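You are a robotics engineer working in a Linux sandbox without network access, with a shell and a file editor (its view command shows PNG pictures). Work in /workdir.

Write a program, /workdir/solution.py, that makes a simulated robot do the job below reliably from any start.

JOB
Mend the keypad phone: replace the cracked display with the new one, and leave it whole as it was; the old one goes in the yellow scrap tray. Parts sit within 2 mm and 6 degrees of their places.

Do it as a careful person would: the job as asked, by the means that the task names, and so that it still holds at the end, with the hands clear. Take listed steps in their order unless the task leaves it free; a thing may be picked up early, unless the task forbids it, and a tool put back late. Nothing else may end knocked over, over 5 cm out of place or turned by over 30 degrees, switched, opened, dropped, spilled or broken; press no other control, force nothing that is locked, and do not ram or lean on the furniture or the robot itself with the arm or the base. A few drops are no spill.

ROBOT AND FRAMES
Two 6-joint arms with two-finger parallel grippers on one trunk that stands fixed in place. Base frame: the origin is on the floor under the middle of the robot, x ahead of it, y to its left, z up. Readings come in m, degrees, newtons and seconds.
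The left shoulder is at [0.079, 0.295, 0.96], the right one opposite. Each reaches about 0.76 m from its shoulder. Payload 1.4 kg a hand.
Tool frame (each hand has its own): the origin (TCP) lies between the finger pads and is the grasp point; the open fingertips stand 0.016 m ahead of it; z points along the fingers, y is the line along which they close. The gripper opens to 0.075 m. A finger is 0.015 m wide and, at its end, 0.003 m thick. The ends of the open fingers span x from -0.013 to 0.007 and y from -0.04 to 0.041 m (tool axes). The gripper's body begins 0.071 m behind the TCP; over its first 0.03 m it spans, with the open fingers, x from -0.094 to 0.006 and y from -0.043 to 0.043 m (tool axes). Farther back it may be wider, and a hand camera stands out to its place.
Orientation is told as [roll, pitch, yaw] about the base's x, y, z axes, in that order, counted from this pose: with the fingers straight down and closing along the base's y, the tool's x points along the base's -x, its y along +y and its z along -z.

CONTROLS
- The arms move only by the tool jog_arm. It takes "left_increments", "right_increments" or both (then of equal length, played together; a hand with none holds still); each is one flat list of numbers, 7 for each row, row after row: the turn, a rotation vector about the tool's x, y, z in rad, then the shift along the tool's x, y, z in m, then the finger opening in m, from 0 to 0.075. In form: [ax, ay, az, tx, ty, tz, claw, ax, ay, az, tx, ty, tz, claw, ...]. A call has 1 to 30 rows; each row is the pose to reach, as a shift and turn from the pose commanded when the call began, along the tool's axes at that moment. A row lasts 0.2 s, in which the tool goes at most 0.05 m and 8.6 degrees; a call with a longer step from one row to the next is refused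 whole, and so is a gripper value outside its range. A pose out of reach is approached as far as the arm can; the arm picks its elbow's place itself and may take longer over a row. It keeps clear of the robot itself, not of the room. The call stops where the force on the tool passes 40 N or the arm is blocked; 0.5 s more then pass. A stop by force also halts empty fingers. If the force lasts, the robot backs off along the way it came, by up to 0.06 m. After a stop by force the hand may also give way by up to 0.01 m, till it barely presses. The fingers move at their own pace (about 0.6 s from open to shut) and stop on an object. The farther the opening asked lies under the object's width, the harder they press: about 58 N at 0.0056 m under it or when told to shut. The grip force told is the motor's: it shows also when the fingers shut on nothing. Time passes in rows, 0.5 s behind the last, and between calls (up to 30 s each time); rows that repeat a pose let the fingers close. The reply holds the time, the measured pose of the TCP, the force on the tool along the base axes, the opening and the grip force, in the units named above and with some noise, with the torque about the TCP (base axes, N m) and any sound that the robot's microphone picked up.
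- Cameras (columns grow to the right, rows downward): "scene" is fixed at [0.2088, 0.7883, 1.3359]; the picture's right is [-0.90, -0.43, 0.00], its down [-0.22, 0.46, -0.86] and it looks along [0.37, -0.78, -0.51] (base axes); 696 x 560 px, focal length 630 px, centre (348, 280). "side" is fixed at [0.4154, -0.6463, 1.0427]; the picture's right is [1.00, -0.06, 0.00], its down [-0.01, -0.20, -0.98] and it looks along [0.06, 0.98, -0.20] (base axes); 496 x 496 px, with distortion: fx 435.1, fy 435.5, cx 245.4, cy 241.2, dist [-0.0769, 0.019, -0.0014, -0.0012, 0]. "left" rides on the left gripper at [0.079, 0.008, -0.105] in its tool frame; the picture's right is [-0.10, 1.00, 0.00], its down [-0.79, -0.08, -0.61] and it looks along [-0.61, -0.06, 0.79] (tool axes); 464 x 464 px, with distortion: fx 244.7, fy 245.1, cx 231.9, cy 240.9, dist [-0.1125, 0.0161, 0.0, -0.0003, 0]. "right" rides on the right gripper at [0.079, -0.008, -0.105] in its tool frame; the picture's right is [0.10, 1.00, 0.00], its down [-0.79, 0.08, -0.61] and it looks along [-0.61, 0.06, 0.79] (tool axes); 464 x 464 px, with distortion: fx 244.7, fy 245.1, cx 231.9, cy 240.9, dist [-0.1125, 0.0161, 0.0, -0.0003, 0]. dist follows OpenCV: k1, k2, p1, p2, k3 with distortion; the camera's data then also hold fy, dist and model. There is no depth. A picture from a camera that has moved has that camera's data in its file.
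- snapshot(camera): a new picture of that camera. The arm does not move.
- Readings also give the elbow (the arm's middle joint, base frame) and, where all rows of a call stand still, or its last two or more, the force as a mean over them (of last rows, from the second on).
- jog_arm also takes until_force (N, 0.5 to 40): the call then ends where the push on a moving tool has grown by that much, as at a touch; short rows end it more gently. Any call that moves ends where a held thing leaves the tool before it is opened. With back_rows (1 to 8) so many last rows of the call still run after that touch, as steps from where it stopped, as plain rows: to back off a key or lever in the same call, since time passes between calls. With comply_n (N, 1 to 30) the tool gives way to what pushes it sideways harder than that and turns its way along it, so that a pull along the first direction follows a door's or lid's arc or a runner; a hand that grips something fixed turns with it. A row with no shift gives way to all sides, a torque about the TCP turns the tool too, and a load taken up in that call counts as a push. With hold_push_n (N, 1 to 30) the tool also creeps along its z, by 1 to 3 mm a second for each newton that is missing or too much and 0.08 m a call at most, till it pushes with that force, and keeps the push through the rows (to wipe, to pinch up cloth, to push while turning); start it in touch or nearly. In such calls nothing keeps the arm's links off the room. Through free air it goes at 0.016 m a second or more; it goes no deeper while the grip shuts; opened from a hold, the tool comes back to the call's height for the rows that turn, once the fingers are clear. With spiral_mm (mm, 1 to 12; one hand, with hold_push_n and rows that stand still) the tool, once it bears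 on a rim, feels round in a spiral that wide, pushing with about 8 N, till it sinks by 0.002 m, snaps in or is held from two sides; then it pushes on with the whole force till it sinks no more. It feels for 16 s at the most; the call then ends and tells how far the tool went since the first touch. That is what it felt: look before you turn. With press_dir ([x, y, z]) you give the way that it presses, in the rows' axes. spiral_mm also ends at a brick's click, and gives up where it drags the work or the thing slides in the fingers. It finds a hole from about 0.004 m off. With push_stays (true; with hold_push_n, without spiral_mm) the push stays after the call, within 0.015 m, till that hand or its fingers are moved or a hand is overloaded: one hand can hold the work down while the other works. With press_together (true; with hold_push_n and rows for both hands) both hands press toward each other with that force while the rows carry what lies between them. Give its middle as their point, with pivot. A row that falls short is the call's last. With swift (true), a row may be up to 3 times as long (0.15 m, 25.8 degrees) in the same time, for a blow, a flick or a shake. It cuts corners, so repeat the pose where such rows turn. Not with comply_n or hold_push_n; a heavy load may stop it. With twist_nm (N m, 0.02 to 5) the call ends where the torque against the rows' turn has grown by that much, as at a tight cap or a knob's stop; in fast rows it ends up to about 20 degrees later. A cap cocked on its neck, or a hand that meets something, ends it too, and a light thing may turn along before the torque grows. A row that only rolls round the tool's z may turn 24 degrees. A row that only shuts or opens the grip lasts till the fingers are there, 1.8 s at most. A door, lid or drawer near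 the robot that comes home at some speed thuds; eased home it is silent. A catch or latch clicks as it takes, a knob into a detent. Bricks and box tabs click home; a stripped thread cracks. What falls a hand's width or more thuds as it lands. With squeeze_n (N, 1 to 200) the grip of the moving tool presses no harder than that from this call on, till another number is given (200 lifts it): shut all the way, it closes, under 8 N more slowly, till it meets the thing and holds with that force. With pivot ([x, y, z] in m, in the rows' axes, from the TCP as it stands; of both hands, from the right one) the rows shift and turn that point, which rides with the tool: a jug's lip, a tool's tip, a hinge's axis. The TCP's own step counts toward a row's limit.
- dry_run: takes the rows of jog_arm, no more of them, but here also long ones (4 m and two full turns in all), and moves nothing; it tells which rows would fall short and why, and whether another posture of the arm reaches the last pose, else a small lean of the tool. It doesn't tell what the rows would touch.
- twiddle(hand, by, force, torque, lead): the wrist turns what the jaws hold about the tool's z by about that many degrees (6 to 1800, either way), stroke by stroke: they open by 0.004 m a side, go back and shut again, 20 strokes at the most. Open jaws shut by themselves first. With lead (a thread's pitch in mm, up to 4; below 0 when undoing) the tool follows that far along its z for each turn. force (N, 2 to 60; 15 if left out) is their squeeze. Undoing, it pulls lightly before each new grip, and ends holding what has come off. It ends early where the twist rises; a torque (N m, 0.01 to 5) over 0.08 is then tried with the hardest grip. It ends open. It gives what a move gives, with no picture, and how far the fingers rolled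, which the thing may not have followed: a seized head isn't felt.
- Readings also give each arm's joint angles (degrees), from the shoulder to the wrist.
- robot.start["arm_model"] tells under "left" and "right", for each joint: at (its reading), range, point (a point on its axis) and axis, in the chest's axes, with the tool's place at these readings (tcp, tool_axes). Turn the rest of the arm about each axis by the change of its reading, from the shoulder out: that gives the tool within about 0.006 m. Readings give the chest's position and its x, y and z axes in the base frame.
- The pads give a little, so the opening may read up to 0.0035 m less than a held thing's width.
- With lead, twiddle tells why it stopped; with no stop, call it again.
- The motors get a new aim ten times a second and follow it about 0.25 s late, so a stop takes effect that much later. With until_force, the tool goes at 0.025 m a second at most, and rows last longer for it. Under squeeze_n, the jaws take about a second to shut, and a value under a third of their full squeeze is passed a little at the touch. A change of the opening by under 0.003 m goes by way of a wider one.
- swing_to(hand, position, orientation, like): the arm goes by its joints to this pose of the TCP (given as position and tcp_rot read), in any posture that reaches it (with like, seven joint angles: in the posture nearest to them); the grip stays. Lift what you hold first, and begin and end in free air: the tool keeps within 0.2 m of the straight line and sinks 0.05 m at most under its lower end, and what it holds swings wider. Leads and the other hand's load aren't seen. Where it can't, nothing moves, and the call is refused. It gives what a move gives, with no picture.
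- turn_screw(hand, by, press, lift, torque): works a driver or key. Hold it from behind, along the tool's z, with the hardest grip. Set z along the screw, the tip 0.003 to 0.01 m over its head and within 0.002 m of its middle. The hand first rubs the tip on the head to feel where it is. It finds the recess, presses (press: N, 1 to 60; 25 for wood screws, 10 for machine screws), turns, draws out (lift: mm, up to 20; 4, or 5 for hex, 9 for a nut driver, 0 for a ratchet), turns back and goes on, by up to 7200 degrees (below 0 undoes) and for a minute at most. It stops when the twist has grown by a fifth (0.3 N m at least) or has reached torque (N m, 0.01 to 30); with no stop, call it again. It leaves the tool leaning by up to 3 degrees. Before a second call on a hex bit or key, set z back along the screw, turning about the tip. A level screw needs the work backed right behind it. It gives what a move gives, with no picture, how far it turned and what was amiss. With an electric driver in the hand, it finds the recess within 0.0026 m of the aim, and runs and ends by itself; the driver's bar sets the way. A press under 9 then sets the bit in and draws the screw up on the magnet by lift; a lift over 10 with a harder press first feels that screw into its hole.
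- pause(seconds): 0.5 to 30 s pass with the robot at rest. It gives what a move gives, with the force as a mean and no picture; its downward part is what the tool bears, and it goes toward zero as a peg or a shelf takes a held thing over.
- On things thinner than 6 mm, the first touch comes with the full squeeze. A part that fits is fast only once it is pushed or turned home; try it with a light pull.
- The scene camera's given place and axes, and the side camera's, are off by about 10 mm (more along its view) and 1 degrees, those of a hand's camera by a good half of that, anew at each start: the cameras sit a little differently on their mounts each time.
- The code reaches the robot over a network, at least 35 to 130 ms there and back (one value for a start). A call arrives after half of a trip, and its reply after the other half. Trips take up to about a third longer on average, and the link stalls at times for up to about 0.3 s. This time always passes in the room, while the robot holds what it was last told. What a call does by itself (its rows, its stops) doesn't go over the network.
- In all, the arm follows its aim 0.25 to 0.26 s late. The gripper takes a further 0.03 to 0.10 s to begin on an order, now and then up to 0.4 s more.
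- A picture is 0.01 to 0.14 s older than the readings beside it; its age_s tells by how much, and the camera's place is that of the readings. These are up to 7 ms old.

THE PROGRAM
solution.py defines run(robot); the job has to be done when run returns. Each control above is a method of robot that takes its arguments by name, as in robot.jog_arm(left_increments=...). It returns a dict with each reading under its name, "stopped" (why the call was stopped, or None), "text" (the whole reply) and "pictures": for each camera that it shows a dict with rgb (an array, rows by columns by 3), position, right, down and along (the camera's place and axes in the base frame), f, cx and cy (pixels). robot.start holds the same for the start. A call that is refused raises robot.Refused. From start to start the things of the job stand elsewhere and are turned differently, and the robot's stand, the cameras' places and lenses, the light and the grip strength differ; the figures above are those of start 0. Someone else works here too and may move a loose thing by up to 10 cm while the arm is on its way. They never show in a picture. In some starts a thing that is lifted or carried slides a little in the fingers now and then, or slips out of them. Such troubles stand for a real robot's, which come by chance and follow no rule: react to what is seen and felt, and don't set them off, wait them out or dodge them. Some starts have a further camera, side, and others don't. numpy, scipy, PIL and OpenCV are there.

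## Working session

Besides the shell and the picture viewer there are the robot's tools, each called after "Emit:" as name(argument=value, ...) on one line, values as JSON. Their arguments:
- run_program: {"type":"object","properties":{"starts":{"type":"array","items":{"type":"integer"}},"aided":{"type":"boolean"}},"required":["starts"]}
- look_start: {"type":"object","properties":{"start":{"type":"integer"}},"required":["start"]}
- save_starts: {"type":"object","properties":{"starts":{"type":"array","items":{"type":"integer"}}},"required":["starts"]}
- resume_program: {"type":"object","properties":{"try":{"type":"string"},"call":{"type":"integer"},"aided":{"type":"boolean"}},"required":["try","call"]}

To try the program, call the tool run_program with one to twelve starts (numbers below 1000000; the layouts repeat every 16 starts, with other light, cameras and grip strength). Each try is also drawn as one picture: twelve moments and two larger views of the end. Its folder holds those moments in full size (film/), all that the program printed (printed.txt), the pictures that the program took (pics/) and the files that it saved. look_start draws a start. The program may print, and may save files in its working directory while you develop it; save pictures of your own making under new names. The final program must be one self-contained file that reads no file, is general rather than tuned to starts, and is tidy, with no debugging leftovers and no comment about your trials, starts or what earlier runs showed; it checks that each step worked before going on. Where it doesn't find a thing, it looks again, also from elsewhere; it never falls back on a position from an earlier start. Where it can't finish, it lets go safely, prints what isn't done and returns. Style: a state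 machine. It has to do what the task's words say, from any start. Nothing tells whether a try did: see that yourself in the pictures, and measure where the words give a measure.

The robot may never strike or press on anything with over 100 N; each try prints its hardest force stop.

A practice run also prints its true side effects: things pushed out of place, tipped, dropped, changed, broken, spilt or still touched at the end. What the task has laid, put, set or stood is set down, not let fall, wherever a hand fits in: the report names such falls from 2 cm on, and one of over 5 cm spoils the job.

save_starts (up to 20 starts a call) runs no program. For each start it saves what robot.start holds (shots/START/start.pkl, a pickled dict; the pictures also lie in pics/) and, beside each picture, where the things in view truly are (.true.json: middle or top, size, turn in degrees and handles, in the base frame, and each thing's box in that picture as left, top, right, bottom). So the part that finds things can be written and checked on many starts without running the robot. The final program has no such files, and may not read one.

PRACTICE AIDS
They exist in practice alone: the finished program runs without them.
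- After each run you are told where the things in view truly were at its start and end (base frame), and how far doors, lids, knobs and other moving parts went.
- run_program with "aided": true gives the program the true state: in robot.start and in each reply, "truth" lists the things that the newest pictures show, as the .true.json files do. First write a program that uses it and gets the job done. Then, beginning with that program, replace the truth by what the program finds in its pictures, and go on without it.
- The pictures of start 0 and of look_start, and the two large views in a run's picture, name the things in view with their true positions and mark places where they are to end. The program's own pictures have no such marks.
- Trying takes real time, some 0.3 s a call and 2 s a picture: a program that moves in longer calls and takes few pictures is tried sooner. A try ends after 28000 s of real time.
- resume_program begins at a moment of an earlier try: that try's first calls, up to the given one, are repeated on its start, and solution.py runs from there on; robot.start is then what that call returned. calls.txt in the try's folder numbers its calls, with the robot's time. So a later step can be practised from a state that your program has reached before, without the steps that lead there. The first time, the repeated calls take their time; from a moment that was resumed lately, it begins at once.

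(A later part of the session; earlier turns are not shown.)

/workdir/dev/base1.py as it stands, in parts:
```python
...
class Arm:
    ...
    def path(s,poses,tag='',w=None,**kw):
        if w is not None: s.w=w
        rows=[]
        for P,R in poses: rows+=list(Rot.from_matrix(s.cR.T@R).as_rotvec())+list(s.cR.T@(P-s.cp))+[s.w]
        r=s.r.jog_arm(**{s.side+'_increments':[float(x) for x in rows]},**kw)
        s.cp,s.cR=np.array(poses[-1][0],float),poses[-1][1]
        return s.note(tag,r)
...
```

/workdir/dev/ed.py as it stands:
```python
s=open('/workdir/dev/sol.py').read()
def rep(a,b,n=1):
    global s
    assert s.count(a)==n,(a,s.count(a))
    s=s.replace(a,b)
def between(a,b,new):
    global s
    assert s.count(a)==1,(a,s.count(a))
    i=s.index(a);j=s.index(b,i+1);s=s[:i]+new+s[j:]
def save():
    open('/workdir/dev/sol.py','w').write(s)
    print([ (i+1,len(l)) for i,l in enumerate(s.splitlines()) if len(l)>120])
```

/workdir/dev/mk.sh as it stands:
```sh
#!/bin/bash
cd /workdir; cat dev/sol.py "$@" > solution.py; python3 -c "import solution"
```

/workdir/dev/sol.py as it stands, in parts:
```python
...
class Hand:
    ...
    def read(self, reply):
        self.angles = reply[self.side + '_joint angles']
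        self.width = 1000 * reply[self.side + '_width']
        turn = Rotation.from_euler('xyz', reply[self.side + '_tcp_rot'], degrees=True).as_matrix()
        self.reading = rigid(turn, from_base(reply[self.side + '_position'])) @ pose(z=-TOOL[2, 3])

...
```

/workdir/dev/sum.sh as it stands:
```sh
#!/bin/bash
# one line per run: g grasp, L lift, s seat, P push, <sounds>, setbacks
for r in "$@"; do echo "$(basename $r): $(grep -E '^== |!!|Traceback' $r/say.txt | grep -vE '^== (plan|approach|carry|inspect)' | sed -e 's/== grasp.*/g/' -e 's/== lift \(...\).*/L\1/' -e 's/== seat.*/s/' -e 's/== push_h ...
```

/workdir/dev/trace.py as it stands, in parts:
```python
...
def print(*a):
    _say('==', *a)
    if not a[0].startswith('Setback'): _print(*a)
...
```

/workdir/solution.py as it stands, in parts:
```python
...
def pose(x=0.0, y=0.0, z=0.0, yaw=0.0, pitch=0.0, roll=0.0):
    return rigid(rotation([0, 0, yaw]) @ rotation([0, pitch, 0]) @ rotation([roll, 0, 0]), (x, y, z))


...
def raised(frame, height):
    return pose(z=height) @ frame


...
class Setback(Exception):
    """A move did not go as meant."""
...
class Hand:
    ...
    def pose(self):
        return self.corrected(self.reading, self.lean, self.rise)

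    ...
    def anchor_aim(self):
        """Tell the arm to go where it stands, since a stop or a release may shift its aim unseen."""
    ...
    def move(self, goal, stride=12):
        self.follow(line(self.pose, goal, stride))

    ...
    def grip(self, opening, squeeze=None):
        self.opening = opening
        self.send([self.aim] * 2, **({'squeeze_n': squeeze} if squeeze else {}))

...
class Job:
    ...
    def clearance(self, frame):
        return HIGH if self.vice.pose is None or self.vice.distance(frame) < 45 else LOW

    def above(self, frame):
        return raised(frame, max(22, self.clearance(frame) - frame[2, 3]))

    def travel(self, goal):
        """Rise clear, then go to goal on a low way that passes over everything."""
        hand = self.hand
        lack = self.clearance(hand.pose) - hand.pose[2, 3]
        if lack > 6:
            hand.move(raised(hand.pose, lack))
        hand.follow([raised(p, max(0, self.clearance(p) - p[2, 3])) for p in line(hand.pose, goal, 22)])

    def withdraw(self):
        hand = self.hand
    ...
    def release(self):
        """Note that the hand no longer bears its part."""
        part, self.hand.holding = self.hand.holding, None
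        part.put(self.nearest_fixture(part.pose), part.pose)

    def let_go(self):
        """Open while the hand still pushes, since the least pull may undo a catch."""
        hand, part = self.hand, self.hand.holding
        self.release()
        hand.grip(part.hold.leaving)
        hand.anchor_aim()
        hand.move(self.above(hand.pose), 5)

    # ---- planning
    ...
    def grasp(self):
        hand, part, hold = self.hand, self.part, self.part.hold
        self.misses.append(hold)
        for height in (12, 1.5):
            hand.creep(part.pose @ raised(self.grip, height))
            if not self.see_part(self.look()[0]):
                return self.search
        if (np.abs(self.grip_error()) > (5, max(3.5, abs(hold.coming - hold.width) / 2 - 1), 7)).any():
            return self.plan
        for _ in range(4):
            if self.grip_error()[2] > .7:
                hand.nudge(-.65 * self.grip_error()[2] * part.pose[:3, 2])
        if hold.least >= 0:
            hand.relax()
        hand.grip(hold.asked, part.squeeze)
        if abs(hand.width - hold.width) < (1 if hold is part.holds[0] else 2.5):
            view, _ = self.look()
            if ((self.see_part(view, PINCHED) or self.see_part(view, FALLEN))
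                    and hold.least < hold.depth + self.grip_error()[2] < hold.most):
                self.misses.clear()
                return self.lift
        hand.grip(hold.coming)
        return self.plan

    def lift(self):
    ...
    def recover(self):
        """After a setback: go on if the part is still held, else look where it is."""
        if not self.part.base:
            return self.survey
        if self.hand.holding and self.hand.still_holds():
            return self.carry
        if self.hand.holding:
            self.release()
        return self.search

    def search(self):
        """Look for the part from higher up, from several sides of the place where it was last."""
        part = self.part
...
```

```bash
cd /workdir && python3 - <<'E'
import re
for s in (68,69):
    L=open(f'/workdir/runs/034_start{s}/say.txt').read().splitlines()
    on=False
    for l in L:
        if l.startswith('== plan new'): on=True
        if l.startswith('== advance new'): break
        if on and not ('VICE' in l or 'MAT' in l or 'swing' in l or 'travel' in l or 'NEW_DISPLAY reach 6 OK' in l or 'relax' in l or 'creep' in l):
            l=re.sub(r'grip \[.*rise','rise',l)
            print(re.sub(' +',' ',l).replace('[ ','[').replace(' ]',']')[:140])
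    print('-----')
E
```

```text
== plan new display
82 l withdraw.move t 162.1 [511.4 -121. 57.1 0.6 -30.2 -42.8] err [-2.3 1.3 -5.9] lag [-1.8 3.5 -13.6] F [-5.1, 4.4, -1.6] w 38.8 el 50
 hold 0 [0.0, 2.0] right [0. 0. 2.1 0. 0. 0.] stop ('phone', array([-80., -90., 0., 0., 0., 0.]))
== approach new display
 86 NEW_DISPLAY reach 25 OK 110/118 x1 d [-0.6 -0.5 -1.1 -0.5 -0.1 0.] 0.0
 hand in part [41.7 -47.8 40.8 0.4 -0.9 0.9] rise -2.3 lean [-0.8 -1. 0.]
== plan new display
87 r withdraw.move t 176.5 [442.4 -157.6 59.9 -0.2 -0.6 1.8] err [-1.5 -1.8 -3.1] lag [-3.2 -2.4 -8.7] F [3.4, 0.3, -2.2] w 42.0 el 76
 hold 0 [0.0, 2.0] left [0. 0. 3.9 0. -16. 0.] stop None
== approach new display
 91 NEW_DISPLAY reach 25 OK 118/118 x1 d [-0.8 0.9 -0.4 0.4 -0.2 0.2] 0.1
 hand in part [2.5 20.4 49.7 -0.8 -15.8 -0.5] rise -14.4 lean [2.6 5.7 0.1]
== grasp new display
 hand in part [0.1 2.5 19.1 -0. -16. -0.3] rise -14.1 lean [3. 5.4 0.1]
 hand in part [1.1 0.4 6.8 -0.1 -15.9 0.1] rise -14.2 lean [3. 5.6 0.1]
96 l grasp.nudge t 194.5 [400.8 -131.8 17.6 -0.2 -16.8 2.] lag [0.3 0.8 5.3] F [-2.8, 3.9, 0.3] w 41.8 el 50
97 l grasp.nudge t 195.5 [402.1 -133.2 17.9 -0.5 -17. 2.1] lag [1.5 -0.6 6.6] F [-2.0, 2.6, 0.8] w 41.8 el 50
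98 l grasp.nudge t 196.4 [402.8 -134.2 17.8 -0.7 -17.1 2.1] lag [2.2 -1.6 7.6] F [-1.0, 2.0, 0.7] w 41.8 el 50
99 l grasp.nudge t 197.4 [402.8 -134. 17.5 -0.7 -17.1 2.1] lag [2.2 -1.4 8.4] F [-0.7, 1.5, 1.9] w 41.8 el 50
101 l grasp.grip t 199.9 [402.8 -132.4 15.2 -0.6 -17. 2.2] lag [-1.1 3. -4.8] F [0.3, 0.2, 1.1] w 33.0 el 51
 hand in part [2.6 -0. 1.4 -0.6 -16.3 -0.2] rise -15.0 lean [2.9 5.5 0.1]
103 l grasp.grip t 201.1 [402.6 -132.9 14.2 -0.8 -17.1 2.2] lag [-1.3 2.5 -4.8] F [3.1, -3.2, -0.7] w 42.0 el 51
== plan new display
 hold 0 [1.1, 2.0] left [0. 0. 4.4 0. -20. 0.] stop None
== approach new display
 107 NEW_DISPLAY reach 25 OK 118/118 x1 d [0.3 -0.1 -0.6 0.1 -0.4 -0.1] 0.2
 hand in part [0.4 0.7 40.5 0.4 -19.7 0.3] rise -16.3 lean [3.3 5.7 0.2]
== grasp new display
 hand in part [-2.4 2.3 9.8 0.5 -19.6 -0.2] rise -15.2 lean [2.6 5.7 0.1]
 hand in part [0. -0.8 6.4 -0.3 -20.2 0.1] rise -15.0 lean [2.4 5.4 0.1]
112 l grasp.nudge t 212.4 [398.8 -133.7 17.8 -0.9 -20.9 2.6] lag [0.7 -2.1 6.6] F [0.3, -0.6, 0.4] w 42.0 el 58
113 l grasp.nudge t 213.3 [398.8 -133.7 17.6 -0.9 -20.9 2.6] lag [0.7 -2.1 7.3] F [1.8, -1.3, 1.1] w 42.0 el 58
114 l grasp.nudge t 214.3 [398.8 -132.8 16.1 -0.8 -20.8 2.6] lag [0.6 -1.2 6.6] F [-1.8, 2.5, 0.5] w 42.0 el 58
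116 l grasp.grip t 217.1 [399.4 -133.5 18.3 -1.1 -21. 2.7] lag [-0.6 0.7 -0.3] F [-1.9, 2.3, -0.4] w 33.0 el 58
 hand in part [0.7 -0. 5.5 -0.1 -20.6 -0.4] rise -15.8 lean [3. 5.6 0.1]
118 l grasp.grip t 218.5 [399.9 -133.8 19.3 -0.7 -21.4 2.6] lag [-0.1 0.5 1.6] F [-1.9, 3.0, -0.3] w 41.9 el 58
== plan new display
119 l withdraw.move t 230.2 [399.4 -132. 60.8 -0.4 -21.1 2.4] err [-0.5 1.8 -2.2] lag [-1.4 2.9 -9.3] F [-3.9, 5.6, -1.1] w 41.9 el 54
 hold 1 [2.2, 2.0] right [0. 0. 1.5 0. 0. 90.] stop ('phone', array([-80., -90., 0., 0., 0., 0.]))
== ALT
== approach new display
 123 NEW_DISPLAY reach 25 OK 106/118 x1 d [2.4 -0.9 0.1 0.5 0.7 -0.2] 0.1
 hand in part [-5.2 -24.2 44.7 -0.8 1.1 91.1] rise -1.2 lean [-1.2 -0.9 0.]
== grasp new display
 hand in part [-0.9 -1.4 13. -0.5 -0.5 90.2] rise -1.9 lean [-1.4 -1.1 0.]
 hand in part [0.9 -0.3 4. -0.3 -0.1 89.9] rise -1.9 lean [-1.6 -1.2 0.]
128 r grasp.nudge t 249.2 [405.5 -110. 15.5 -0.3 0.3 91.7] lag [-0.2 -0.5 4.7] F [0.3, 0.0, 0.1] w 44.1 el 91
129 r grasp.nudge t 250.1 [405.8 -110.1 14. -0.3 0.3 91.7] lag [0.1 -0.6 4.2] F [-1.3, -1.3, 0.4] w 44.1 el 91
130 r grasp.grip t 251.7 [406.9 -109.1 13.8 -0.5 0.3 91.6] lag [1.1 0.4 4.] F [0.1, -0.9, 1.7] w 35.0 el 90
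 hand in part [0.3 1.3 0.9 -0.6 -0.5 89.3] rise -2.1 lean [-1.6 -1.3 0.]
== lift new display
132 r lift.move t 254.1 [405.2 -110.4 35.4 -0.1 0.5 91.6] err [-1. 1.4 -2.2] lag [-3.4 -2.4 -7.5] F [-0.1, -0.6, -0.8] w 35.0 el 89
== carry new display
 135 NEW_DISPLAY reach 15 OK 81/101 x4 d [-0. -0.2 0.4 -0.2 -0. -0.1] 0.3
 held [0.3 1.5 0.5 -0.6 -0.7 89.4]
== set_down new display
 137 NEW_DISPLAY reach 15 OK 91/101 x1 d [0. -0.1 0.1 -0.3 -0.4 -0.1] 0.1
 held [0.3 1.6 0.4 -0.2 -1. 89.5]
139 r touch_down.press t 264.4 [414.5 -56.9 3.6 -0.1 -0.9 92.2] lag [6.4 2.3 13.1] F [1.1, 0.4, 4.9] w 35.0 el 78
141 r let_go.grip t 268.1 [415.2 -57.4 4.4 -0.3 -0.7 92.1] lag [-0. -0.6 -0.6] F [-0.3, -0.1, -0.5] w 42.1 el 77
143 r let_go.move t 271.9 [412.9 -59.9 60.4 0.1 -0.4 92.1] err [-2.4 2.4 -2.6] lag [-3.7 -3.6 -8.4] F [-0.1, -0.2, -1.9] w 42.1 el 74
== inspect new display
 144 NEW_DISPLAY reach 20 OK 117/118 x1 d [-0. 1.3 -4. -8.1 0.1 -1.4] 0.0
 hand in part [-2.4 -11. 58.7 -0.1 -8.8 90.9] rise -3.2 lean [-1.7 -1.2 0.]
== plan new display
145 r withdraw.move t 274.2 [413.3 -60.3 63.4 0. -0.6 92.1] err [0.1 -0.8 0.4] lag [-0.6 -1. -5.3] F [3.2, 2.5, -0.7] w 42.1 el 74
 hold 0 [np.float64(1.0), 2.0] left [0. 0. 3.9 0. -16. 0.] stop None
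== approach new display
 149 NEW_DISPLAY reach 25 OK 118/118 x1 d [-1. 0.1 1.8 -0.8 -0.2 0.1] 0.0
 hand in part [1. 9.4 73.1 0.5 -15.2 -0.8] rise -14.6 lean [2.5 5.6 0.1]
== grasp new display
 hand in part [1.6 2.3 15.3 0.4 -15.9 -0.3] rise -15.3 lean [2.9 5.6 0.1]
 hand in part [1.2 1.8 5.3 0.2 -16.1 -0.] rise -15.5 lean [2.9 5.7 0.1]
154 l grasp.nudge t 292.5 [411.4 -76.3 6.5 -9.7 -16.3 4.5] lag [2.5 -0.7 6.7] F [0.3, -0.9, 2.0] w 41.9 el 84
155 l grasp.nudge t 293.5 [411.3 -76.2 6.4 -9.6 -16.2 4.5] lag [2.5 -0.5 7.1] F [-0.2, -0.4, 1.1] w 41.9 el 84
157 l grasp.grip t 296.2 [411.9 -76.2 6.9 -9.8 -16.2 4.6] lag [-0.9 1.7 -1.9] F [0.4, -1.0, 0.1] w 32.7 el 84
 hand in part [1. 0. 4.3 -0. -16.2 -0.2] rise -16.0 lean [3.2 5.8 0.2]
== lift new display
159 l lift.move t 298.7 [410.4 -73.2 26.2 -9. -16. 4.4] err [-0.8 2.9 -4.6] lag [-2.6 4.3 -11.1] F [0.4, 0.0, -1.4] w 32.7 el 83
== carry new display
 162 NEW_DISPLAY reach 15 OK 60/80 x4 d [0.7 -0.1 -0.2 -0. -1.6 0.1] 0.2
 held [0.4 0.1 4.5 0. -14.6 -0.3]
== seat new display
 164 NEW_DISPLAY reach 15 OK 58/75 x4 d [0.5 0.1 0.5 0.4 -3.4 0.3] 0.4
 held [0.2 -0. 4. -0.5 -11.2 -0.6]
 seat error [3.6 -0.7 9.1 -0.1 -4.5 0.3]
165 l seat.move t 308.1 [518.1 37.1 53.8 0.1 -14.8 2.3] err [-3.3 1.8 -5.2] lag [-4.7 2.4 -12.] F [-3.8, 2.5, -1.6] w 32.7 el 60
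 167 NEW_DISPLAY reach 15 OK 75/76 x1 d [-1.3 -0. -0.2 0.1 4.9 -0.3] 0.0
 held [1.1 0. 4.3 -0.5 -16.1 -0.3]
 seat error [-5.3 -0.3 6.3 -0.1 4.9 -0.7]
168 l seat.move t 311.9 [512.3 38. 53.5 -0.2 -10.6 1.8] err [-2.8 1.7 -5.7] lag [-4.2 2.3 -12.5] F [-0.1, 0.3, -1.6] w 32.7 el 54
 170 NEW_DISPLAY reach 15 OK 76/76 x1 d [-0.1 0. 0.2 0.1 -0.4 -0.] 0.1
 held [1.2 0. 4.1 -0.5 -15.8 -0.2]
 seat error [-1.6 4.7 3.1 0.5 0.4 0.2]
171 l seat.move t 316.2 [516. 40.9 54.6 0.3 -14.8 2.3] err [-1.6 1.4 -4.5] lag [-3. 2.1 -11.3] F [0.0, 0.2, -1.9] w 32.7 el 61
 173 NEW_DISPLAY reach 15 OK 75/75 x1 d [-0.1 -0. 0.1 0. -0. 0.] 0.0
 held [1.3 0. 4. -0.5 -15.7 -0.3]
 seat error [2.4 -0. 5.1 0.2 0. 0.1]
174 l seat.move t 320.4 [519.2 36.9 55. 0.1 -15. 2.3] err [-1.6 2.3 -4.] lag [-3.1 3.1 -10.9] F [-0.2, -0.3, -2.3] w 32.7 el 60
 176 NEW_DISPLAY reach 15 OK 75/75 x1 d [0. -0. -0. 0. 0.1 -0.] 0.1
 held [1.3 0. 4.1 -0.6 -15.8 -0.3]
 seat error [-0.8 0.4 2.5 0.3 0.3 0.1]
== push_home new display
 seat error [-0.8 0.4 2.5 0.3 0.3 0.1]
 !! 177 jog_arm ['heard: snap'] None
177 l push_home.press t 327.1 [517.1 34.9 38.4 -0.3 -15.4 2.3] lag [17.9 -11.4 23.] F [-0.9, 0.8, 5.0] w 32.7 el 63
178 l let_go.grip t 328.6 [514.5 37.5 36.4 0.2 -14.6 2.2] lag [15.3 -8.8 21.] F [-0.4, 0.1, 4.7] w 40.5 el 63
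 !! 180 jog_arm ['heard: pop'] None
180 l let_go.move t 331.5 [513.3 39.1 58. 0.5 -14.1 2.3] err [-1.9 1.5 -5.] lag [-3.3 2.2 -11.8] F [-0.9, 1.0, -2.1] w 38.6 el 60
== inspect new display
 181 NEW_DISPLAY reach 20 OK 118/118 x1 d [0.7 -0.2 3. -0.3 -0.3 0.7] 0.1
 hand in part [-4.1 3.7 19.9 0.4 -14. -1.1] rise -9.5 lean [2.1 5.6 0.1]
== plan new display
 hold 0 [0.0, 2.0] left [0. 0. 3.9 0. -16. 0.] stop None
== approach new display
 185 NEW_DISPLAY reach 25 OK 116/118 x1 d [-0.2 -0. 0.2 0.1 0. 0.] 0.1
 hand in part [-1.2 1.5 29.5 0.3 -15.6 0.1] rise -10.2 lean [2.2 5.7 0.1]
== grasp new display
 hand in part [0.3 -0.3 19. 0.1 -16.3 0.2] rise -8.4 lean [2.3 5.5 0.1]
 hand in part [0.1 -0.1 6.6 0. -16.1 0.1] rise -8.4 lean [2.4 5.5 0.1]
190 l grasp.nudge t 342.6 [516.3 35.3 42. 0.1 -16. 3.4] lag [1.5 -1.1 7.6] F [1.3, -0.6, 1.6] w 41.8 el 64
192 l grasp.grip t 345.3 [516.7 35.2 42.2 0.1 -16.2 3.4] lag [-1.2 0.8 -2.] F [1.3, -0.5, 1.0] w 33.1 el 64
 hand in part [-0.2 0. 3.7 -0.1 -16. 0.5] rise -9.6 lean [2.3 5.5 0.1]
== lift new display
194 l lift.move t 348.0 [515.3 36.1 61.2 0.6 -15.5 3.4] err [-0.8 1. -4.] lag [-2.2 1.7 -10.8] F [-0.8, 0.0, -1.8] w 33.1 el 61
== carry new display
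 196 NEW_DISPLAY reach 15 OK 68/87 x4 d [0.8 0. -0.8 0. 0.1 0.] 0.2
 held [-1. 0. 4.5 -0.1 -16.1 0.4]
== seat new display
 198 NEW_DISPLAY reach 15 OK 85/85 x1 d [-0.4 0. 0.1 0.3 1.1 0.1] 0.0
 held [-0.7 0. 4.4 -0.4 -17.2 0.4]
 seat error [-1.2 0.5 5.6 0.3 1.1 -0.]
== push_home new display
 seat error [-1.2 0.5 5.6 0.3 1.1 -0.]
 !! 199 jog_arm ['heard: snap'] None
200 l push_home.press t 358.7 [514.9 35.6 39.1 -0.4 -16.6 2.9] lag [18. -11.5 23.7] F [-1.6, 1.6, 5.1] w 33.1 el 67
201 l let_go.grip t 360.4 [510.5 37.2 36.6 -0.2 -15.5 2.9] lag [13.6 -9.9 21.2] F [-2.5, 1.2, 4.2] w 38.9 el 67
203 l let_go.move t 362.7 [509.7 36.8 58.6 0.1 -15.1 2.8] err [-1.3 0.7 -4.4] lag [-2.8 1.5 -11.1] F [0.3, 0.8, -2.3] w 38.8 el 64
== inspect new display
 204 NEW_DISPLAY reach 20 OK 118/118 x1 d [1.6 0.4 1.6 0.1 -0.6 0.3] 0.1
 hand in part [-7.3 1.6 21.2 0.1 -15. 0.] rise -9.9 lean [2.1 5.7 0.1]
 seat error [-0.9 0.1 1.2 0. 0.1 0.1]
-----
== plan new display
111 r withdraw.move t 212.0 [584. -131. 60.8 0.3 -19.8 18.] err [0.1 -0.6 -2.2] lag [-1.2 -1. -9.3] F [3.6, 1.7, -1.1] w 39.3 el 54
 hold 0 [0.0, 2.0] left [0. 0. 3.5 0. -12. 0.] stop None
== approach new display
 115 NEW_DISPLAY reach 25 OK 118/118 x1 d [-0.6 0.1 -1.7 0.1 0. 0.1] 0.1
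 hand in part [0.8 18.9 44.4 -0.2 -12.1 1.7] rise -2.3 lean [0.1 0.5 -0.]
== grasp new display
 hand in part [-1.5 0.6 15.7 -0.2 -11.9 -0.] rise -3.1 lean [-0.2 0.6 -0.]
 hand in part [-0.9 -0.3 6.4 -0.1 -11.6 0.1] rise -2.5 lean [-0.3 0.6 -0.]
120 l grasp.nudge t 229.9 [386.4 -63. 15.7 -0. -11.5 5.] lag [-1.6 1. 4.] F [-3.0, 3.3, 0.3] w 42.2 el 66
122 l grasp.grip t 232.4 [386.9 -63.2 15.9 -0.3 -11.5 5.2] lag [-0.3 0.8 -1.5] F [1.4, -0.3, -0.5] w 32.8 el 66
 hand in part [-1.2 0.1 2.7 0.1 -11.4 0.1] rise -3.5 lean [-0.2 0.8 -0.]
== lift new display
124 l lift.move t 234.7 [385.6 -61.3 35.2 0.6 -11.1 5.1] err [-1.1 2.2 -3.5] lag [-2.6 3.6 -9.9] F [-1.0, 0.6, -1.1] w 32.8 el 64
== carry new display
 127 NEW_DISPLAY reach 15 OK 56/75 x4 d [0.6 -0.1 -0.3 -0.4 -1.5 0.] 0.3
 held [-1.8 0.1 3. 0.4 -9.9 0.1]
== seat new display
 129 NEW_DISPLAY reach 15 OK 72/72 x1 d [-0.6 0. 0.2 0.1 1.6 -0.2] 0.0
 held [-1.3 0.1 2.7 0.3 -11.6 0.3]
 seat error [-0.3 -2.1 4.6 -0. 1.4 -0.5]
130 l seat.move t 244.1 [512.7 98.8 51.7 0.6 -9.4 -4.] err [-2.6 0.7 -6.1] lag [-4.1 1.6 -12.6] F [0.3, -0.3, -1.6] w 32.8 el 56
 !! 131 jog_arm ['heard: snap'] None
 132 NEW_DISPLAY reach 15 OK 73/73 x1 d [-0. -0. 0. 0.1 -0.1 0.1] 0.1
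 held [-1.3 0.1 2.7 0.2 -11.5 0.2]
 seat error [-0.6 0.1 1.1 -0. 0.1 -0.1]
== push_home new display
 seat error [-0.6 0.1 1.1 -0. 0.1 -0.1]
133 l push_home.press t 250.8 [514.3 99.7 36.9 0.2 -11.2 -3.6] lag [13.5 -5.7 19.6] F [0.3, -0.6, 5.0] w 32.8 el 62
134 l let_go.grip t 251.7 [513.9 99.9 36.3 -0.1 -11.1 -3.5] lag [13.1 -5.5 19.] F [2.7, -0.5, 6.2] w 38.7 el 62
 !! 136 jog_arm ['heard: pop'] None
136 l let_go.move t 254.3 [512.3 101.1 60.1 -0. -10.7 -3.4] err [-1.9 1.4 -2.9] lag [-3.3 2.1 -9.4] F [-0.8, -0.2, -2.3] w 38.7 el 60
== inspect new display
 137 NEW_DISPLAY reach 20 OK 115/118 x1 d [0.4 -0.3 1.3 0.1 -0.5 -0.] 0.1
 hand in part [-3.6 1.9 24.3 -0. -10.6 0.3] rise -1.3 lean [0. 1.3 -0.]
== plan new display
 hold 0 [0.0, 2.0] left [0. 0. 3.5 0. -12. 0.] stop None
== approach new display
 140 NEW_DISPLAY reach 25 OK 118/118 x1 d [0.1 0. -0.1 0.2 -0.2 0.1] 0.0
 hand in part [-3.4 3.2 28.6 0.3 -10.8 -0.2] rise -1.8 lean [-0.1 1.3 -0.]
== grasp new display
 hand in part [-1.2 0.5 14.9 0.2 -12.1 -0.3] rise -0.7 lean [-0.1 1.1 -0.]
 hand in part [-1.3 -0.5 5.2 -0. -12. -0.1] rise -0.5 lean [-0.1 1.2 -0.]
145 l grasp.nudge t 263.0 [514.6 98.3 40.2 0.1 -12.3 -3.9] lag [1.2 -0.6 6.9] F [-0.7, 0.7, 1.5] w 41.8 el 64
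146 l grasp.nudge t 264.0 [514.6 98.3 40.2 0.1 -12.3 -3.9] lag [1.2 -0.6 7.6] F [-1.3, 1.2, 1.9] w 41.8 el 64
147 l grasp.nudge t 264.9 [514.2 98.4 38.7 0.1 -12.1 -3.9] lag [0.8 -0.5 6.7] F [-2.4, 0.8, 1.7] w 41.8 el 64
 !! 149 jog_arm ['heard: snap'] None
149 l grasp.grip t 268.0 [514.8 98.1 39. 0.2 -12.2 -4.] lag [-0.6 0.2 -1.5] F [-1.2, -0.3, -0.1] w 33.1 el 64
 hand in part [-0.7 0. 2.5 0.2 -12.1 0.] rise -1.1 lean [-0. 1.1 -0.]
== lift new display
 !! 151 jog_arm ['heard: pop'] None
151 l lift.move t 270.6 [511.8 99.6 56.7 0.4 -11.7 -4.] err [-2.6 1.1 -5.7] lag [-4.1 2. -12.2] F [-0.1, -0.7, -1.2] w 33.1 el 62
== carry new display
 154 NEW_DISPLAY reach 15 OK 59/78 x5 d [0.3 -0. -0.1 -0.4 -1.4 -0.2] 0.2
 held [-0.9 -0. 2.6 0.6 -10.7 0.2]
== seat new display
 156 NEW_DISPLAY reach 15 OK 78/78 x1 d [-0.2 -0. -0.1 0.1 1.3 0.2] 0.0
 held [-0.8 0. 2.6 0.5 -12. 0.]
 seat error [1. -1.5 5.1 -0. 0.9 0.2]
157 l seat.move t 277.5 [514.7 98.4 53.1 0.7 -10.6 -3.6] err [-2. 0.2 -4.5] lag [-3.5 1. -11.1] F [-0.4, 0.1, -1.8] w 33.1 el 58
 159 NEW_DISPLAY reach 15 OK 77/77 x1 d [-0.2 0. 0.2 0.1 0.2 -0.] 0.0
 held [-0.6 0. 2.4 0.3 -12.2 0.1]
 seat error [-1.1 -0.1 2.1 0. 0.5 -0.1]
== push_home new display
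 seat error [-1.1 -0.1 2.1 0. 0.5 -0.1]
 !! 160 jog_arm ['heard: snap'] None
160 l push_home.press t 283.9 [514.3 99.3 36.7 0.4 -11.6 -3.9] lag [13.8 -5.7 18.7] F [-3.9, 2.6, 3.8] w 33.1 el 62
161 l let_go.grip t 284.8 [513.6 100.4 36.2 0.9 -11.4 -3.9] lag [13. -4.6 18.3] F [-1.8, 0.6, 3.9] w 39.0 el 62
163 l let_go.move t 287.4 [511.4 101.4 59.3 0.9 -11. -3.9] err [-3. 0.8 -3.7] lag [-4.5 1.7 -10.2] F [0.1, 0.1, -1.4] w 39.0 el 60
== inspect new display
 164 NEW_DISPLAY reach 20 OK 116/118 x1 d [0.9 -0.4 1.2 0.1 -0.7 0.1] 0.0
 hand in part [-4.5 3.1 23.6 0.8 -11. -0.] rise -1.7 lean [0. 1.3 -0.]
 seat error [-0.4 0. 0.4 0.1 -0. -0.]
-----
```

```bash
cd /workdir && ls runs | sed 's/_.*//' | uniq -c | tail -16 | tr '\n' ' '; echo; for r in 026 027 028 029 034; do echo "run $r"; for d in runs/${r}_*; do awk '/^== grasp cracked/{on=1} on&&/grasp.grip/{w=$0; sub(/.* w /,"",w); sub(/ el.*/,"",w); printf "w%s ", w} on&&/hand in part/{h=$0; sub(/.*hand in part \[ */,"",h); split(h,a," "); z=a[3]} /^== lift cracked/{printf "z=%s | ", z; exit}' $d/say.txt 2>/dev/null | cut -c1-60 | tr -d '\n'; done; echo; done
```

```text
      1 019       1 020       1 021       2 022       6 023       1 024       1 025       6 026       6 027       1 028       8 029      12 030       6 031       8 032       8 033      12 034 
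run 026
w32.8 z=3.3 | w33.5 z=4. | w33.2 z=2.4 | w33.1 w43.1 w33.3 z=3.6 | w33.2 z=3.3 | w33.0 z=2.8 | 
run 027
w33.0 z=2.9 | w32.9 z=3.5 | w33.2 z=3.2 | w33.0 z=2.2 | w32.9 z=1.6 | 
run 028

run 029
w33.2 z=2.6 | w33.2 z=2.7 | w33.0 z=1.8 | w32.9 w42.0 w32.9 w41.8 w33.0 w41.7 w33.2 w42.0 w33.0 w41.8 w32.9 z=1.3 | w32.8 z=1.7 | w33.3 z=2.1 | 
run 034
w37.7 w44.1 w43.7 w43.9 w43.6 w44.2 w43.7 w43.6 w43.6 w43.6 w32.9 z=3.3 | w32.9 z=0.6 | w33.0 z=2.2 | w32.8 z=3.3 | w33.3 z=1.7 | w33.0 z=2. | w33.2 z=1.5 | w32.7 z=3.6 | w33.0 z=2.7 | w33.0 z=1.2 | w33.1 z=1.5 | 
```

```bash
cd /workdir && python3 - <<'E'
import sys; sys.path.insert(0,'dev')
from ed import *
rep('''        if lack > 6:
            hand.move(raised(hand.pose, lack))
''','''        if lack > 6:
            hand.move(raised(hand.pose, lack))
        if self.clearance(hand.pose) - hand.pose[2, 3] > 15:
            raise Setback('the hand does not come clear')
''')
rep('''    def let_go(self):
        """Open while the hand still pushes, since the least pull may undo a catch."""
        hand, part = self.hand, self.hand.holding
        self.release()
        hand.grip(part.hold.leaving)
        hand.anchor_aim()
        hand.move(self.above(hand.pose), 5)
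''','''    def back_off(self, opening):
        """Loosen the fingers, take the push off them, loosen them further and rise."""
        hand = self.hand
        hand.grip(opening)
        hand.anchor_aim()
        hand.grip(np.clip(hand.width + np.copysign(8, opening - self.part.hold.width), 0, 75))
        hand.move(self.above(hand.pose), 5)

    def let_go(self):
        """Open while the hand still pushes, since the least pull may undo a catch."""
        self.release()
        self.back_off(self.part.hold.leaving)
''')
rep('''        hand.grip(hold.coming)
        return self.plan
''','''        self.back_off(hold.coming)
        return self.plan
''')
rep('''        if self.hand.holding:
            self.release()
        return self.search
''','''        if self.hand.holding:
            self.release()
        if abs(self.hand.width - self.hand.opening) > 1:
            self.back_off(self.part.hold.coming)
        return self.search
''')
save()
E
dev/mk.sh dev/trace.py && python3 -c "import ast;ast.parse(open('/workdir/solution.py').read())" && grep -n "MOST_TRIES" solution.py
```

```text
[]
752:MOST_TRIES = 14  # for each step
796:                state = None if state == self.finish else self.recover if self.tries < MOST_TRIES else self.finish
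1060:        if self.tries > MOST_TRIES:
1146:        return self.carry if self.stopover and self.tries < MOST_TRIES else self.finish
1350:MOST_TRIES = 10
```

```bash
cd /workdir && sed -i '/^MOST_TRIES = 10$/d' dev/trace.py && dev/mk.sh dev/trace.py && grep -c "MOST_TRIES = " solution.py
```

```text
1
```

Emit:
run_program(starts=[72,73,74,75,76,77,78,79,80,81,82,83])

```text
start 72: the program ran to its end; ended at 246 s after 161 calls; force stops 0; side effects: none; picture: runs/035_start72/film.png
truly, at the start (base frame, m): rubber keypad middle [0.368, 0.2, 0.78], turned -90.0 degrees; new display middle [0.319, 0.059, 0.756], turned -64.0 degrees; steel display frame middle [0.39, 0.2, 0.777], turned -90.0 degrees; red front cover middle [0.39, 0.2, 0.777], turned -90.0 degrees; cracked display middle [0.416, 0.2, 0.777], turned -90.0 degrees; yellow scrap tray top [0.497, -0.021, 0.744], turned -97.0 degrees; green spares mat middle [0.319, 0.059, 0.747], turned -64.0 degrees; yellow scrap tray middle [0.497, -0.021, 0.754], turned -97.0 degrees; green ribbed mat middle [0.453, 0.461, 0.749], turned -104.0 degrees; keypad phone leaflet middle [0.695, 0.285, 0.873], turned -92.0 degrees
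truly, at the end (base frame, m): rubber keypad middle [0.368, 0.2, 0.78], turned -90.0 degrees; new display middle [0.416, 0.2, 0.777], turned -90.0 degrees; steel display frame middle [0.39, 0.2, 0.777], turned -90.0 degrees; red front cover middle [0.39, 0.2, 0.777], turned -90.0 degrees; cracked display middle [0.489, -0.016, 0.746], turned -129.0 degrees; yellow scrap tray top [0.497, -0.021, 0.744], turned -97.0 degrees; green ribbed mat middle [0.453, 0.461, 0.749], turned -104.0 degrees; green spares mat middle [0.319, 0.059, 0.747], turned -64.0 degrees; yellow scrap tray middle [0.497, -0.021, 0.754], turned -97.0 degrees; keypad phone leaflet middle [0.695, 0.285, 0.873], turned -92.0 degrees

start 73: the program ran to its end; ended at 331 s after 196 calls; force stops 0; side effects: none; picture: runs/035_start73/film.png
truly, at the start (base frame, m): rubber keypad middle [0.468, 0.15, 0.78], turned -90.0 degrees; new display middle [0.36, 0.006, 0.756], turned -118.0 degrees; steel display frame middle [0.49, 0.15, 0.777], turned -90.0 degrees; red front cover middle [0.49, 0.15, 0.777], turned -90.0 degrees; cracked display middle [0.516, 0.15, 0.777], turned -90.0 degrees; yellow scrap tray top [0.574, -0.079, 0.744], turned -105.0 degrees; green ribbed mat middle [0.429, 0.339, 0.749], turned -75.0 degrees; green spares mat middle [0.36, 0.006, 0.747], turned -118.0 degrees; yellow scrap tray middle [0.574, -0.079, 0.754], turned -105.0 degrees; keypad phone leaflet middle [0.735, 0.256, 0.873], turned -91.0 degrees
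truly, at the end (base frame, m): rubber keypad middle [0.468, 0.15, 0.78], turned -90.0 degrees; new display middle [0.516, 0.15, 0.777], turned -90.0 degrees; steel display frame middle [0.49, 0.15, 0.777], turned -90.0 degrees; red front cover middle [0.49, 0.15, 0.777], turned -90.0 degrees; cracked display middle [0.566, -0.084, 0.746], turned -66.0 degrees; yellow scrap tray top [0.574, -0.079, 0.744], turned -105.0 degrees; green ribbed mat middle [0.429, 0.339, 0.749], turned -75.0 degrees; green spares mat middle [0.36, 0.006, 0.747], turned -118.0 degrees; yellow scrap tray middle [0.574, -0.079, 0.754], turned -105.0 degrees

start 74: the program ran to its end; ended at 417 s after 269 calls; force stops 0; side effects: none; picture: runs/035_start74/film.png
truly, at the start (base frame, m): rubber keypad middle [0.468, 0.15, 0.78], turned -90.0 degrees; new display middle [0.366, -0.017, 0.756], turned -95.0 degrees; steel display frame middle [0.49, 0.15, 0.777], turned -90.0 degrees; red front cover middle [0.49, 0.15, 0.777], turned -90.0 degrees; cracked display middle [0.516, 0.15, 0.777], turned -90.0 degrees; yellow scrap tray top [0.548, -0.028, 0.744], turned -89.0 degrees; green spares mat middle [0.366, -0.017, 0.747], turned -95.0 degrees; green ribbed mat middle [0.467, 0.365, 0.749], turned -114.0 degrees; yellow scrap tray middle [0.548, -0.028, 0.754], turned -89.0 degrees
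truly, at the end (base frame, m): rubber keypad middle [0.468, 0.15, 0.78], turned -90.0 degrees; new display middle [0.516, 0.15, 0.777], turned -90.0 degrees; steel display frame middle [0.49, 0.15, 0.777], turned -90.0 degrees; red front cover middle [0.49, 0.15, 0.777], turned -90.0 degrees; cracked display middle [0.537, -0.02, 0.746], turned -126.0 degrees; yellow scrap tray top [0.547, -0.027, 0.744], turned -89.0 degrees; green ribbed mat middle [0.467, 0.365, 0.749], turned -114.0 degrees; green spares mat middle [0.366, -0.017, 0.747], turned -95.0 degrees

start 75: the program ran to its end; ended at 438 s after 295 calls; force stops 0; side effects: none; picture: runs/035_start75/film.png
truly, at the start (base frame, m): rubber keypad middle [0.468, 0.15, 0.78], turned -90.0 degrees; new display middle [0.404, -0.021, 0.756], turned -83.0 degrees; steel display frame middle [0.49, 0.15, 0.777], turned -90.0 degrees; red front cover middle [0.49, 0.15, 0.777], turned -90.0 degrees; cracked display middle [0.516, 0.15, 0.777], turned -90.0 degrees; yellow scrap tray top [0.551, -0.005, 0.744], turned -77.0 degrees; green spares mat middle [0.404, -0.021, 0.747], turned -83.0 degrees; yellow scrap tray middle [0.551, -0.005, 0.754], turned -77.0 degrees; green ribbed mat middle [0.475, 0.381, 0.749], turned -115.0 degrees
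truly, at the end (base frame, m): rubber keypad middle [0.468, 0.15, 0.78], turned -90.0 degrees; new display middle [0.516, 0.15, 0.777], turned -90.0 degrees; steel display frame middle [0.49, 0.15, 0.777], turned -90.0 degrees; red front cover middle [0.49, 0.15, 0.777], turned -90.0 degrees; cracked display middle [0.542, -0.001, 0.746], turned -122.0 degrees; yellow scrap tray top [0.55, -0.005, 0.744], turned -77.0 degrees; green ribbed mat middle [0.475, 0.381, 0.749], turned -115.0 degrees; green spares mat middle [0.404, -0.021, 0.747], turned -83.0 degrees

start 76: the program ran to its end; ended at 274 s after 172 calls; force stops 0; side effects: none; picture: runs/035_start76/film.png
truly, at the start (base frame, m): rubber keypad middle [0.418, 0.15, 0.78], turned -90.0 degrees; new display middle [0.302, 0.054, 0.756], turned -106.0 degrees; steel display frame middle [0.44, 0.15, 0.777], turned -90.0 degrees; red front cover middle [0.44, 0.15, 0.777], turned -90.0 degrees; cracked display middle [0.466, 0.15, 0.777], turned -90.0 degrees; yellow scrap tray top [0.497, -0.031, 0.744], turned 106.0 degrees; green spares mat middle [0.302, 0.054, 0.747], turned -106.0 degrees; yellow scrap tray middle [0.497, -0.031, 0.754], turned 106.0 degrees; green ribbed mat middle [0.357, 0.392, 0.749], turned -96.0 degrees
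truly, at the end (base frame, m): rubber keypad middle [0.418, 0.15, 0.78], turned -90.0 degrees; new display middle [0.466, 0.15, 0.777], turned -90.0 degrees; steel display frame middle [0.44, 0.15, 0.777], turned -90.0 degrees; red front cover middle [0.44, 0.15, 0.777], turned -90.0 degrees; cracked display middle [0.487, -0.025, 0.746], turned -130.0 degrees; yellow scrap tray top [0.497, -0.031, 0.744], turned 106.0 degrees; green ribbed mat middle [0.357, 0.395, 0.749], turned -95.0 degrees; green spares mat middle [0.302, 0.054, 0.747], turned -106.0 degrees; yellow scrap tray middle [0.497, -0.031, 0.754], turned 106.0 degrees

start 77: the program ran to its end; ended at 385 s after 243 calls; force stops 0; side effects: none; picture: runs/035_start77/film.png
truly, at the start (base frame, m): rubber keypad middle [0.418, 0.0, 0.78], turned -90.0 degrees; new display middle [0.363, -0.223, 0.756], turned -81.0 degrees; steel display frame middle [0.44, 0.0, 0.777], turned -90.0 degrees; red front cover middle [0.44, 0.0, 0.777], turned -90.0 degrees; cracked display middle [0.466, 0.0, 0.777], turned -90.0 degrees; yellow scrap tray top [0.55, -0.152, 0.744], turned -112.0 degrees; green spares mat middle [0.363, -0.223, 0.747], turned -81.0 degrees; green ribbed mat middle [0.451, 0.238, 0.749], turned -79.0 degrees; yellow scrap tray middle [0.55, -0.152, 0.754], turned -112.0 degrees
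truly, at the end (base frame, m): rubber keypad middle [0.418, 0.0, 0.78], turned -90.0 degrees; new display middle [0.466, 0.0, 0.777], turned -90.0 degrees; steel display frame middle [0.44, 0.0, 0.777], turned -90.0 degrees; red front cover middle [0.44, 0.0, 0.777], turned -90.0 degrees; cracked display middle [0.543, -0.155, 0.746], turned -75.0 degrees; yellow scrap tray top [0.55, -0.152, 0.744], turned -112.0 degrees; green spares mat middle [0.363, -0.223, 0.747], turned -81.0 degrees; green ribbed mat middle [0.451, 0.238, 0.749], turned -79.0 degrees; yellow scrap tray middle [0.55, -0.152, 0.754], turned -112.0 degrees

start 78: the program ran to its end; ended at 259 s after 166 calls; force stops 0; side effects: none; picture: runs/035_start78/film.png
truly, at the start (base frame, m): rubber keypad middle [0.468, 0.2, 0.78], turned -90.0 degrees; new display middle [0.394, 0.029, 0.756], turned -61.0 degrees; steel display frame middle [0.49, 0.2, 0.777], turned -90.0 degrees; red front cover middle [0.49, 0.2, 0.777], turned -90.0 degrees; cracked display middle [0.516, 0.2, 0.777], turned -90.0 degrees; yellow scrap tray top [0.536, 0.033, 0.744], turned -79.0 degrees; green spares mat middle [0.394, 0.029, 0.747], turned -61.0 degrees; yellow scrap tray middle [0.536, 0.033, 0.754], turned -79.0 degrees; green ribbed mat middle [0.468, 0.439, 0.749], turned -70.0 degrees
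truly, at the end (base frame, m): rubber keypad middle [0.468, 0.2, 0.78], turned -90.0 degrees; new display middle [0.516, 0.2, 0.777], turned -90.0 degrees; steel display frame middle [0.49, 0.2, 0.777], turned -90.0 degrees; red front cover middle [0.49, 0.2, 0.777], turned -90.0 degrees; cracked display middle [0.529, 0.034, 0.746], turned -118.0 degrees; yellow scrap tray top [0.536, 0.033, 0.744], turned -79.0 degrees; green ribbed mat middle [0.468, 0.439, 0.749], turned -70.0 degrees; green spares mat middle [0.394, 0.029, 0.747], turned -61.0 degrees

start 79: the program ran to its end; ended at 307 s after 204 calls; force stops 0; side effects: none; picture: runs/035_start79/film.png
truly, at the start (base frame, m): rubber keypad middle [0.368, 0.1, 0.78], turned -90.0 degrees; new display middle [0.27, -0.03, 0.756], turned -61.0 degrees; steel display frame middle [0.39, 0.1, 0.777], turned -90.0 degrees; red front cover middle [0.39, 0.1, 0.777], turned -90.0 degrees; cracked display middle [0.416, 0.1, 0.777], turned -90.0 degrees; yellow scrap tray top [0.447, -0.047, 0.744], turned -107.0 degrees; green spares mat middle [0.27, -0.03, 0.747], turned -61.0 degrees; green ribbed mat middle [0.412, 0.331, 0.749], turned -88.0 degrees; yellow scrap tray middle [0.447, -0.047, 0.754], turned -107.0 degrees; keypad phone leaflet middle [0.649, 0.016, 0.873], turned -85.0 degrees
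truly, at the end (base frame, m): rubber keypad middle [0.368, 0.1, 0.78], turned -90.0 degrees; new display middle [0.416, 0.1, 0.777], turned -90.0 degrees; steel display frame middle [0.39, 0.1, 0.777], turned -90.0 degrees; red front cover middle [0.39, 0.1, 0.777], turned -90.0 degrees; cracked display middle [0.44, -0.038, 0.746], turned -132.0 degrees; yellow scrap tray top [0.447, -0.047, 0.744], turned -107.0 degrees; green ribbed mat middle [0.412, 0.331, 0.749], turned -88.0 degrees; green spares mat middle [0.27, -0.03, 0.747], turned -61.0 degrees; yellow scrap tray middle [0.447, -0.047, 0.754], turned -107.0 degrees

start 80: the program ran to its end; ended at 500 s after 294 calls; force stops 0; side effects: none; picture: runs/035_start80/film.png
truly, at the start (base frame, m): rubber keypad middle [0.518, 0.2, 0.78], turned -90.0 degrees; new display middle [0.448, -0.021, 0.756], turned -63.0 degrees; red front cover middle [0.54, 0.2, 0.777], turned -90.0 degrees; cracked display middle [0.566, 0.2, 0.777], turned -90.0 degrees; yellow scrap tray top [0.586, -0.029, 0.744], turned -81.0 degrees; green spares mat middle [0.448, -0.021, 0.747], turned -63.0 degrees; green ribbed mat middle [0.548, 0.462, 0.749], turned -89.0 degrees; yellow scrap tray middle [0.586, -0.029, 0.754], turned -81.0 degrees
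truly, at the end (base frame, m): rubber keypad middle [0.518, 0.2, 0.78], turned -90.0 degrees; new display middle [0.566, 0.2, 0.777], turned -90.0 degrees; steel display frame middle [0.54, 0.2, 0.777], turned -90.0 degrees; red front cover middle [0.54, 0.2, 0.777], turned -90.0 degrees; cracked display middle [0.581, -0.029, 0.746], turned -119.0 degrees; yellow scrap tray top [0.588, -0.03, 0.744], turned -81.0 degrees; green ribbed mat middle [0.548, 0.462, 0.749], turned -89.0 degrees; green spares mat middle [0.448, -0.021, 0.747], turned -63.0 degrees

start 81: the program ran to its end; ended at 284 s after 178 calls; force stops 0; side effects: none; picture: runs/035_start81/film.png
truly, at the start (base frame, m): rubber keypad middle [0.468, 0.2, 0.78], turned -90.0 degrees; new display middle [0.38, 0.077, 0.756], turned -109.0 degrees; steel display frame middle [0.49, 0.2, 0.777], turned -90.0 degrees; red front cover middle [0.49, 0.2, 0.777], turned -90.0 degrees; cracked display middle [0.516, 0.2, 0.777], turned -90.0 degrees; yellow scrap tray top [0.542, 0.03, 0.744], turned -105.0 degrees; green spares mat middle [0.38, 0.077, 0.747], turned -109.0 degrees; yellow scrap tray middle [0.542, 0.03, 0.754], turned -105.0 degrees; green ribbed mat middle [0.435, 0.454, 0.749], turned -104.0 degrees
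truly, at the end (base frame, m): rubber keypad middle [0.468, 0.2, 0.78], turned -90.0 degrees; new display middle [0.516, 0.2, 0.777], turned -90.0 degrees; steel display frame middle [0.49, 0.2, 0.777], turned -90.0 degrees; red front cover middle [0.49, 0.2, 0.777], turned -90.0 degrees; cracked display middle [0.534, 0.025, 0.746], turned -122.0 degrees; yellow scrap tray top [0.542, 0.03, 0.744], turned -105.0 degrees; green ribbed mat middle [0.435, 0.454, 0.749], turned -104.0 degrees; green spares mat middle [0.38, 0.077, 0.747], turned -109.0 degrees

start 82: the program ran to its end; ended at 255 s after 162 calls; force stops 0; side effects: none; picture: runs/035_start82/film.png
truly, at the start (base frame, m): rubber keypad middle [0.368, 0.1, 0.78], turned -90.0 degrees; new display middle [0.263, -0.047, 0.756], turned -112.0 degrees; steel display frame middle [0.39, 0.1, 0.777], turned -90.0 degrees; red front cover middle [0.39, 0.1, 0.777], turned -90.0 degrees; cracked display middle [0.416, 0.1, 0.777], turned -90.0 degrees; yellow scrap tray top [0.439, -0.085, 0.744], turned -89.0 degrees; green spares mat middle [0.263, -0.047, 0.747], turned -112.0 degrees; yellow scrap tray middle [0.439, -0.085, 0.754], turned -89.0 degrees; green ribbed mat middle [0.352, 0.355, 0.749], turned -115.0 degrees; keypad phone leaflet middle [0.682, 0.116, 0.873], turned -87.0 degrees
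truly, at the end (base frame, m): rubber keypad middle [0.368, 0.1, 0.78], turned -90.0 degrees; new display middle [0.416, 0.1, 0.777], turned -90.0 degrees; steel display frame middle [0.39, 0.1, 0.777], turned -90.0 degrees; red front cover middle [0.39, 0.1, 0.777], turned -90.0 degrees; cracked display middle [0.433, -0.079, 0.746], turned -139.0 degrees; yellow scrap tray top [0.439, -0.085, 0.744], turned -89.0 degrees; green ribbed mat middle [0.352, 0.355, 0.749], turned -115.0 degrees; green spares mat middle [0.263, -0.047, 0.747], turned -112.0 degrees; yellow scrap tray middle [0.439, -0.085, 0.754], turned -89.0 degrees

start 83: the program ran to its end; ended at 242 s after 157 calls; force stops 0; side effects: none; picture: runs/035_start83/film.png
truly, at the start (base frame, m): rubber keypad middle [0.418, 0.2, 0.78], turned -90.0 degrees; new display middle [0.35, -0.022, 0.756], turned -69.0 degrees; red front cover middle [0.44, 0.2, 0.777], turned -90.0 degrees; cracked display middle [0.466, 0.2, 0.777], turned -90.0 degrees; yellow scrap tray top [0.492, -0.028, 0.744], turned -109.0 degrees; green spares mat middle [0.35, -0.022, 0.747], turned -69.0 degrees; green ribbed mat middle [0.383, 0.407, 0.749], turned -78.0 degrees; yellow scrap tray middle [0.492, -0.028, 0.754], turned -109.0 degrees
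truly, at the end (base frame, m): rubber keypad middle [0.418, 0.2, 0.78], turned -90.0 degrees; new display middle [0.466, 0.2, 0.777], turned -90.0 degrees; steel display frame middle [0.44, 0.2, 0.777], turned -90.0 degrees; red front cover middle [0.44, 0.2, 0.777], turned -90.0 degrees; cracked display middle [0.486, -0.019, 0.746], turned -130.0 degrees; yellow scrap tray top [0.492, -0.028, 0.744], turned -109.0 degrees; green ribbed mat middle [0.383, 0.407, 0.749], turned -78.0 degrees; green spares mat middle [0.35, -0.022, 0.747], turned -69.0 degrees; yellow scrap tray middle [0.492, -0.028, 0.754], turned -109.0 degrees
```

```bash
cd /workdir; cp dev/sol.py dev/sol_v5.py; dev/sum.sh runs/035* 2>&1 | cut -c1-400; cat runs/035*/printed.txt | sort | uniq -c | head
```

```text
035_start72:  g Lcov <pop> d | g Ldis <pop> d | g Lcra <pop> d | g Lnew s P <snap> | g Ldis s P <snap> | g Lcov s P <snap> | END 
035_start73:  g Lcov <pop> d | g Ldis <pop> d | g <pop> Lcra d g Lcra d | g Lnew s P <snap> | g Ldis s P <snap> | g Lcov s P <snap> | END 
035_start74:  g Lcov <pop> d | g g g Ldis <pop> d | g <pop> Lcra d | g Lnew s P <snap> | g Ldis s P <snap> | g Lcov s P <snap> <pop> g Lcov s P <pop> <snap> g Lcov s P {the cover catches on its way down.} s P <snap> | END 
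035_start75:  g Lcov <pop> d | g g g Ldis <pop> {LOST} SEARCH {FOUND  ribbed [86, -118, 3, 4, -1, 22]} g Ldis d | g g Lcra <pop> d | g Lnew s P <snap> | g g Ldis s P <snap> | g g Lcov s    !! 262 swing_to [] stopped (left hand): the held thing left the tool; the commanded pose is now the measured one {LOST} SEARCH {FOUND  phone [0, 0, 35, 0, 0, 0]} g Lcov s P <snap> | END 
035_start76:  g Lcov <pop> d | g Ldis <pop> {LOST} SEARCH {FOUND  phone [-12, 52, 7, -15, -1, -2]} {ALT} g Ldis d | g Lcra <pop> d | g Lnew s P <snap> | g Ldis s P <pop> <snap, snap> | g Lcov s P <snap> | END 
035_start77:  g Lcov <pop> d | g Ldis <pop> d | g Lcra <pop> d | g Lnew s P <snap> <pop> g <snap> Lnew <pop> s P {the new display catches on its way down.} s P {the new display catches on its way down.} d g Lnew s P <snap> | g Ldis s P <snap> | g Lcov s P <snap> | END 
035_start78:  g Lcov <pop> d | g Ldis <pop> d | g <pop> Lcra d | g Lnew s P <snap> | g Ldis s P <snap> | g Lcov s P <snap> | END 
035_start79:  g Lcov <pop> d | g <pop> g <snap> Ldis <pop> d | g <pop> Lcra d | g Lnew s P <snap> <pop> g Lnew s P <snap> | g Ldis s P <snap> | g Lcov s P <pop> <snap, snap> | END 
035_start80:  g Lcov <pop> d | g Ldis <pop> d | g Lcra <pop> d SEARCH {FOUND  scrap  [-11, 10, 3, 0, -1, -36]} | g g Lnew s P g g {ALT} g Lnew d g Lnew s P <snap> | g Ldis s P <snap> | g g Lcov s P <snap> | END 
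035_start81:  g Lcov <pop> d | g Ldis <pop> d | g g <pop> Lcra    !! 88 swing_to [] stopped (left hand): the held thing left the tool; the commanded pose is now the measured one {LOST} SEARCH {FOUND  scrap  [-8, -7, 5, 1, -2, -17]} | g Lnew s P <snap> | g Ldis s P <snap> | g Lcov s P <snap> | END 
035_start82:  g Lcov <pop> d | g Ldis <pop> d | g <pop> Lcra d | g Lnew s P <snap> | g Ldis s P <snap> | g Lcov s P <snap> | END 
035_start83:  g Lcov <pop> d | g Ldis <pop> d | g Lcra <pop> d | g Lnew s P <snap> | g Ldis s P <snap> | g Lcov s P <snap> | END 
```

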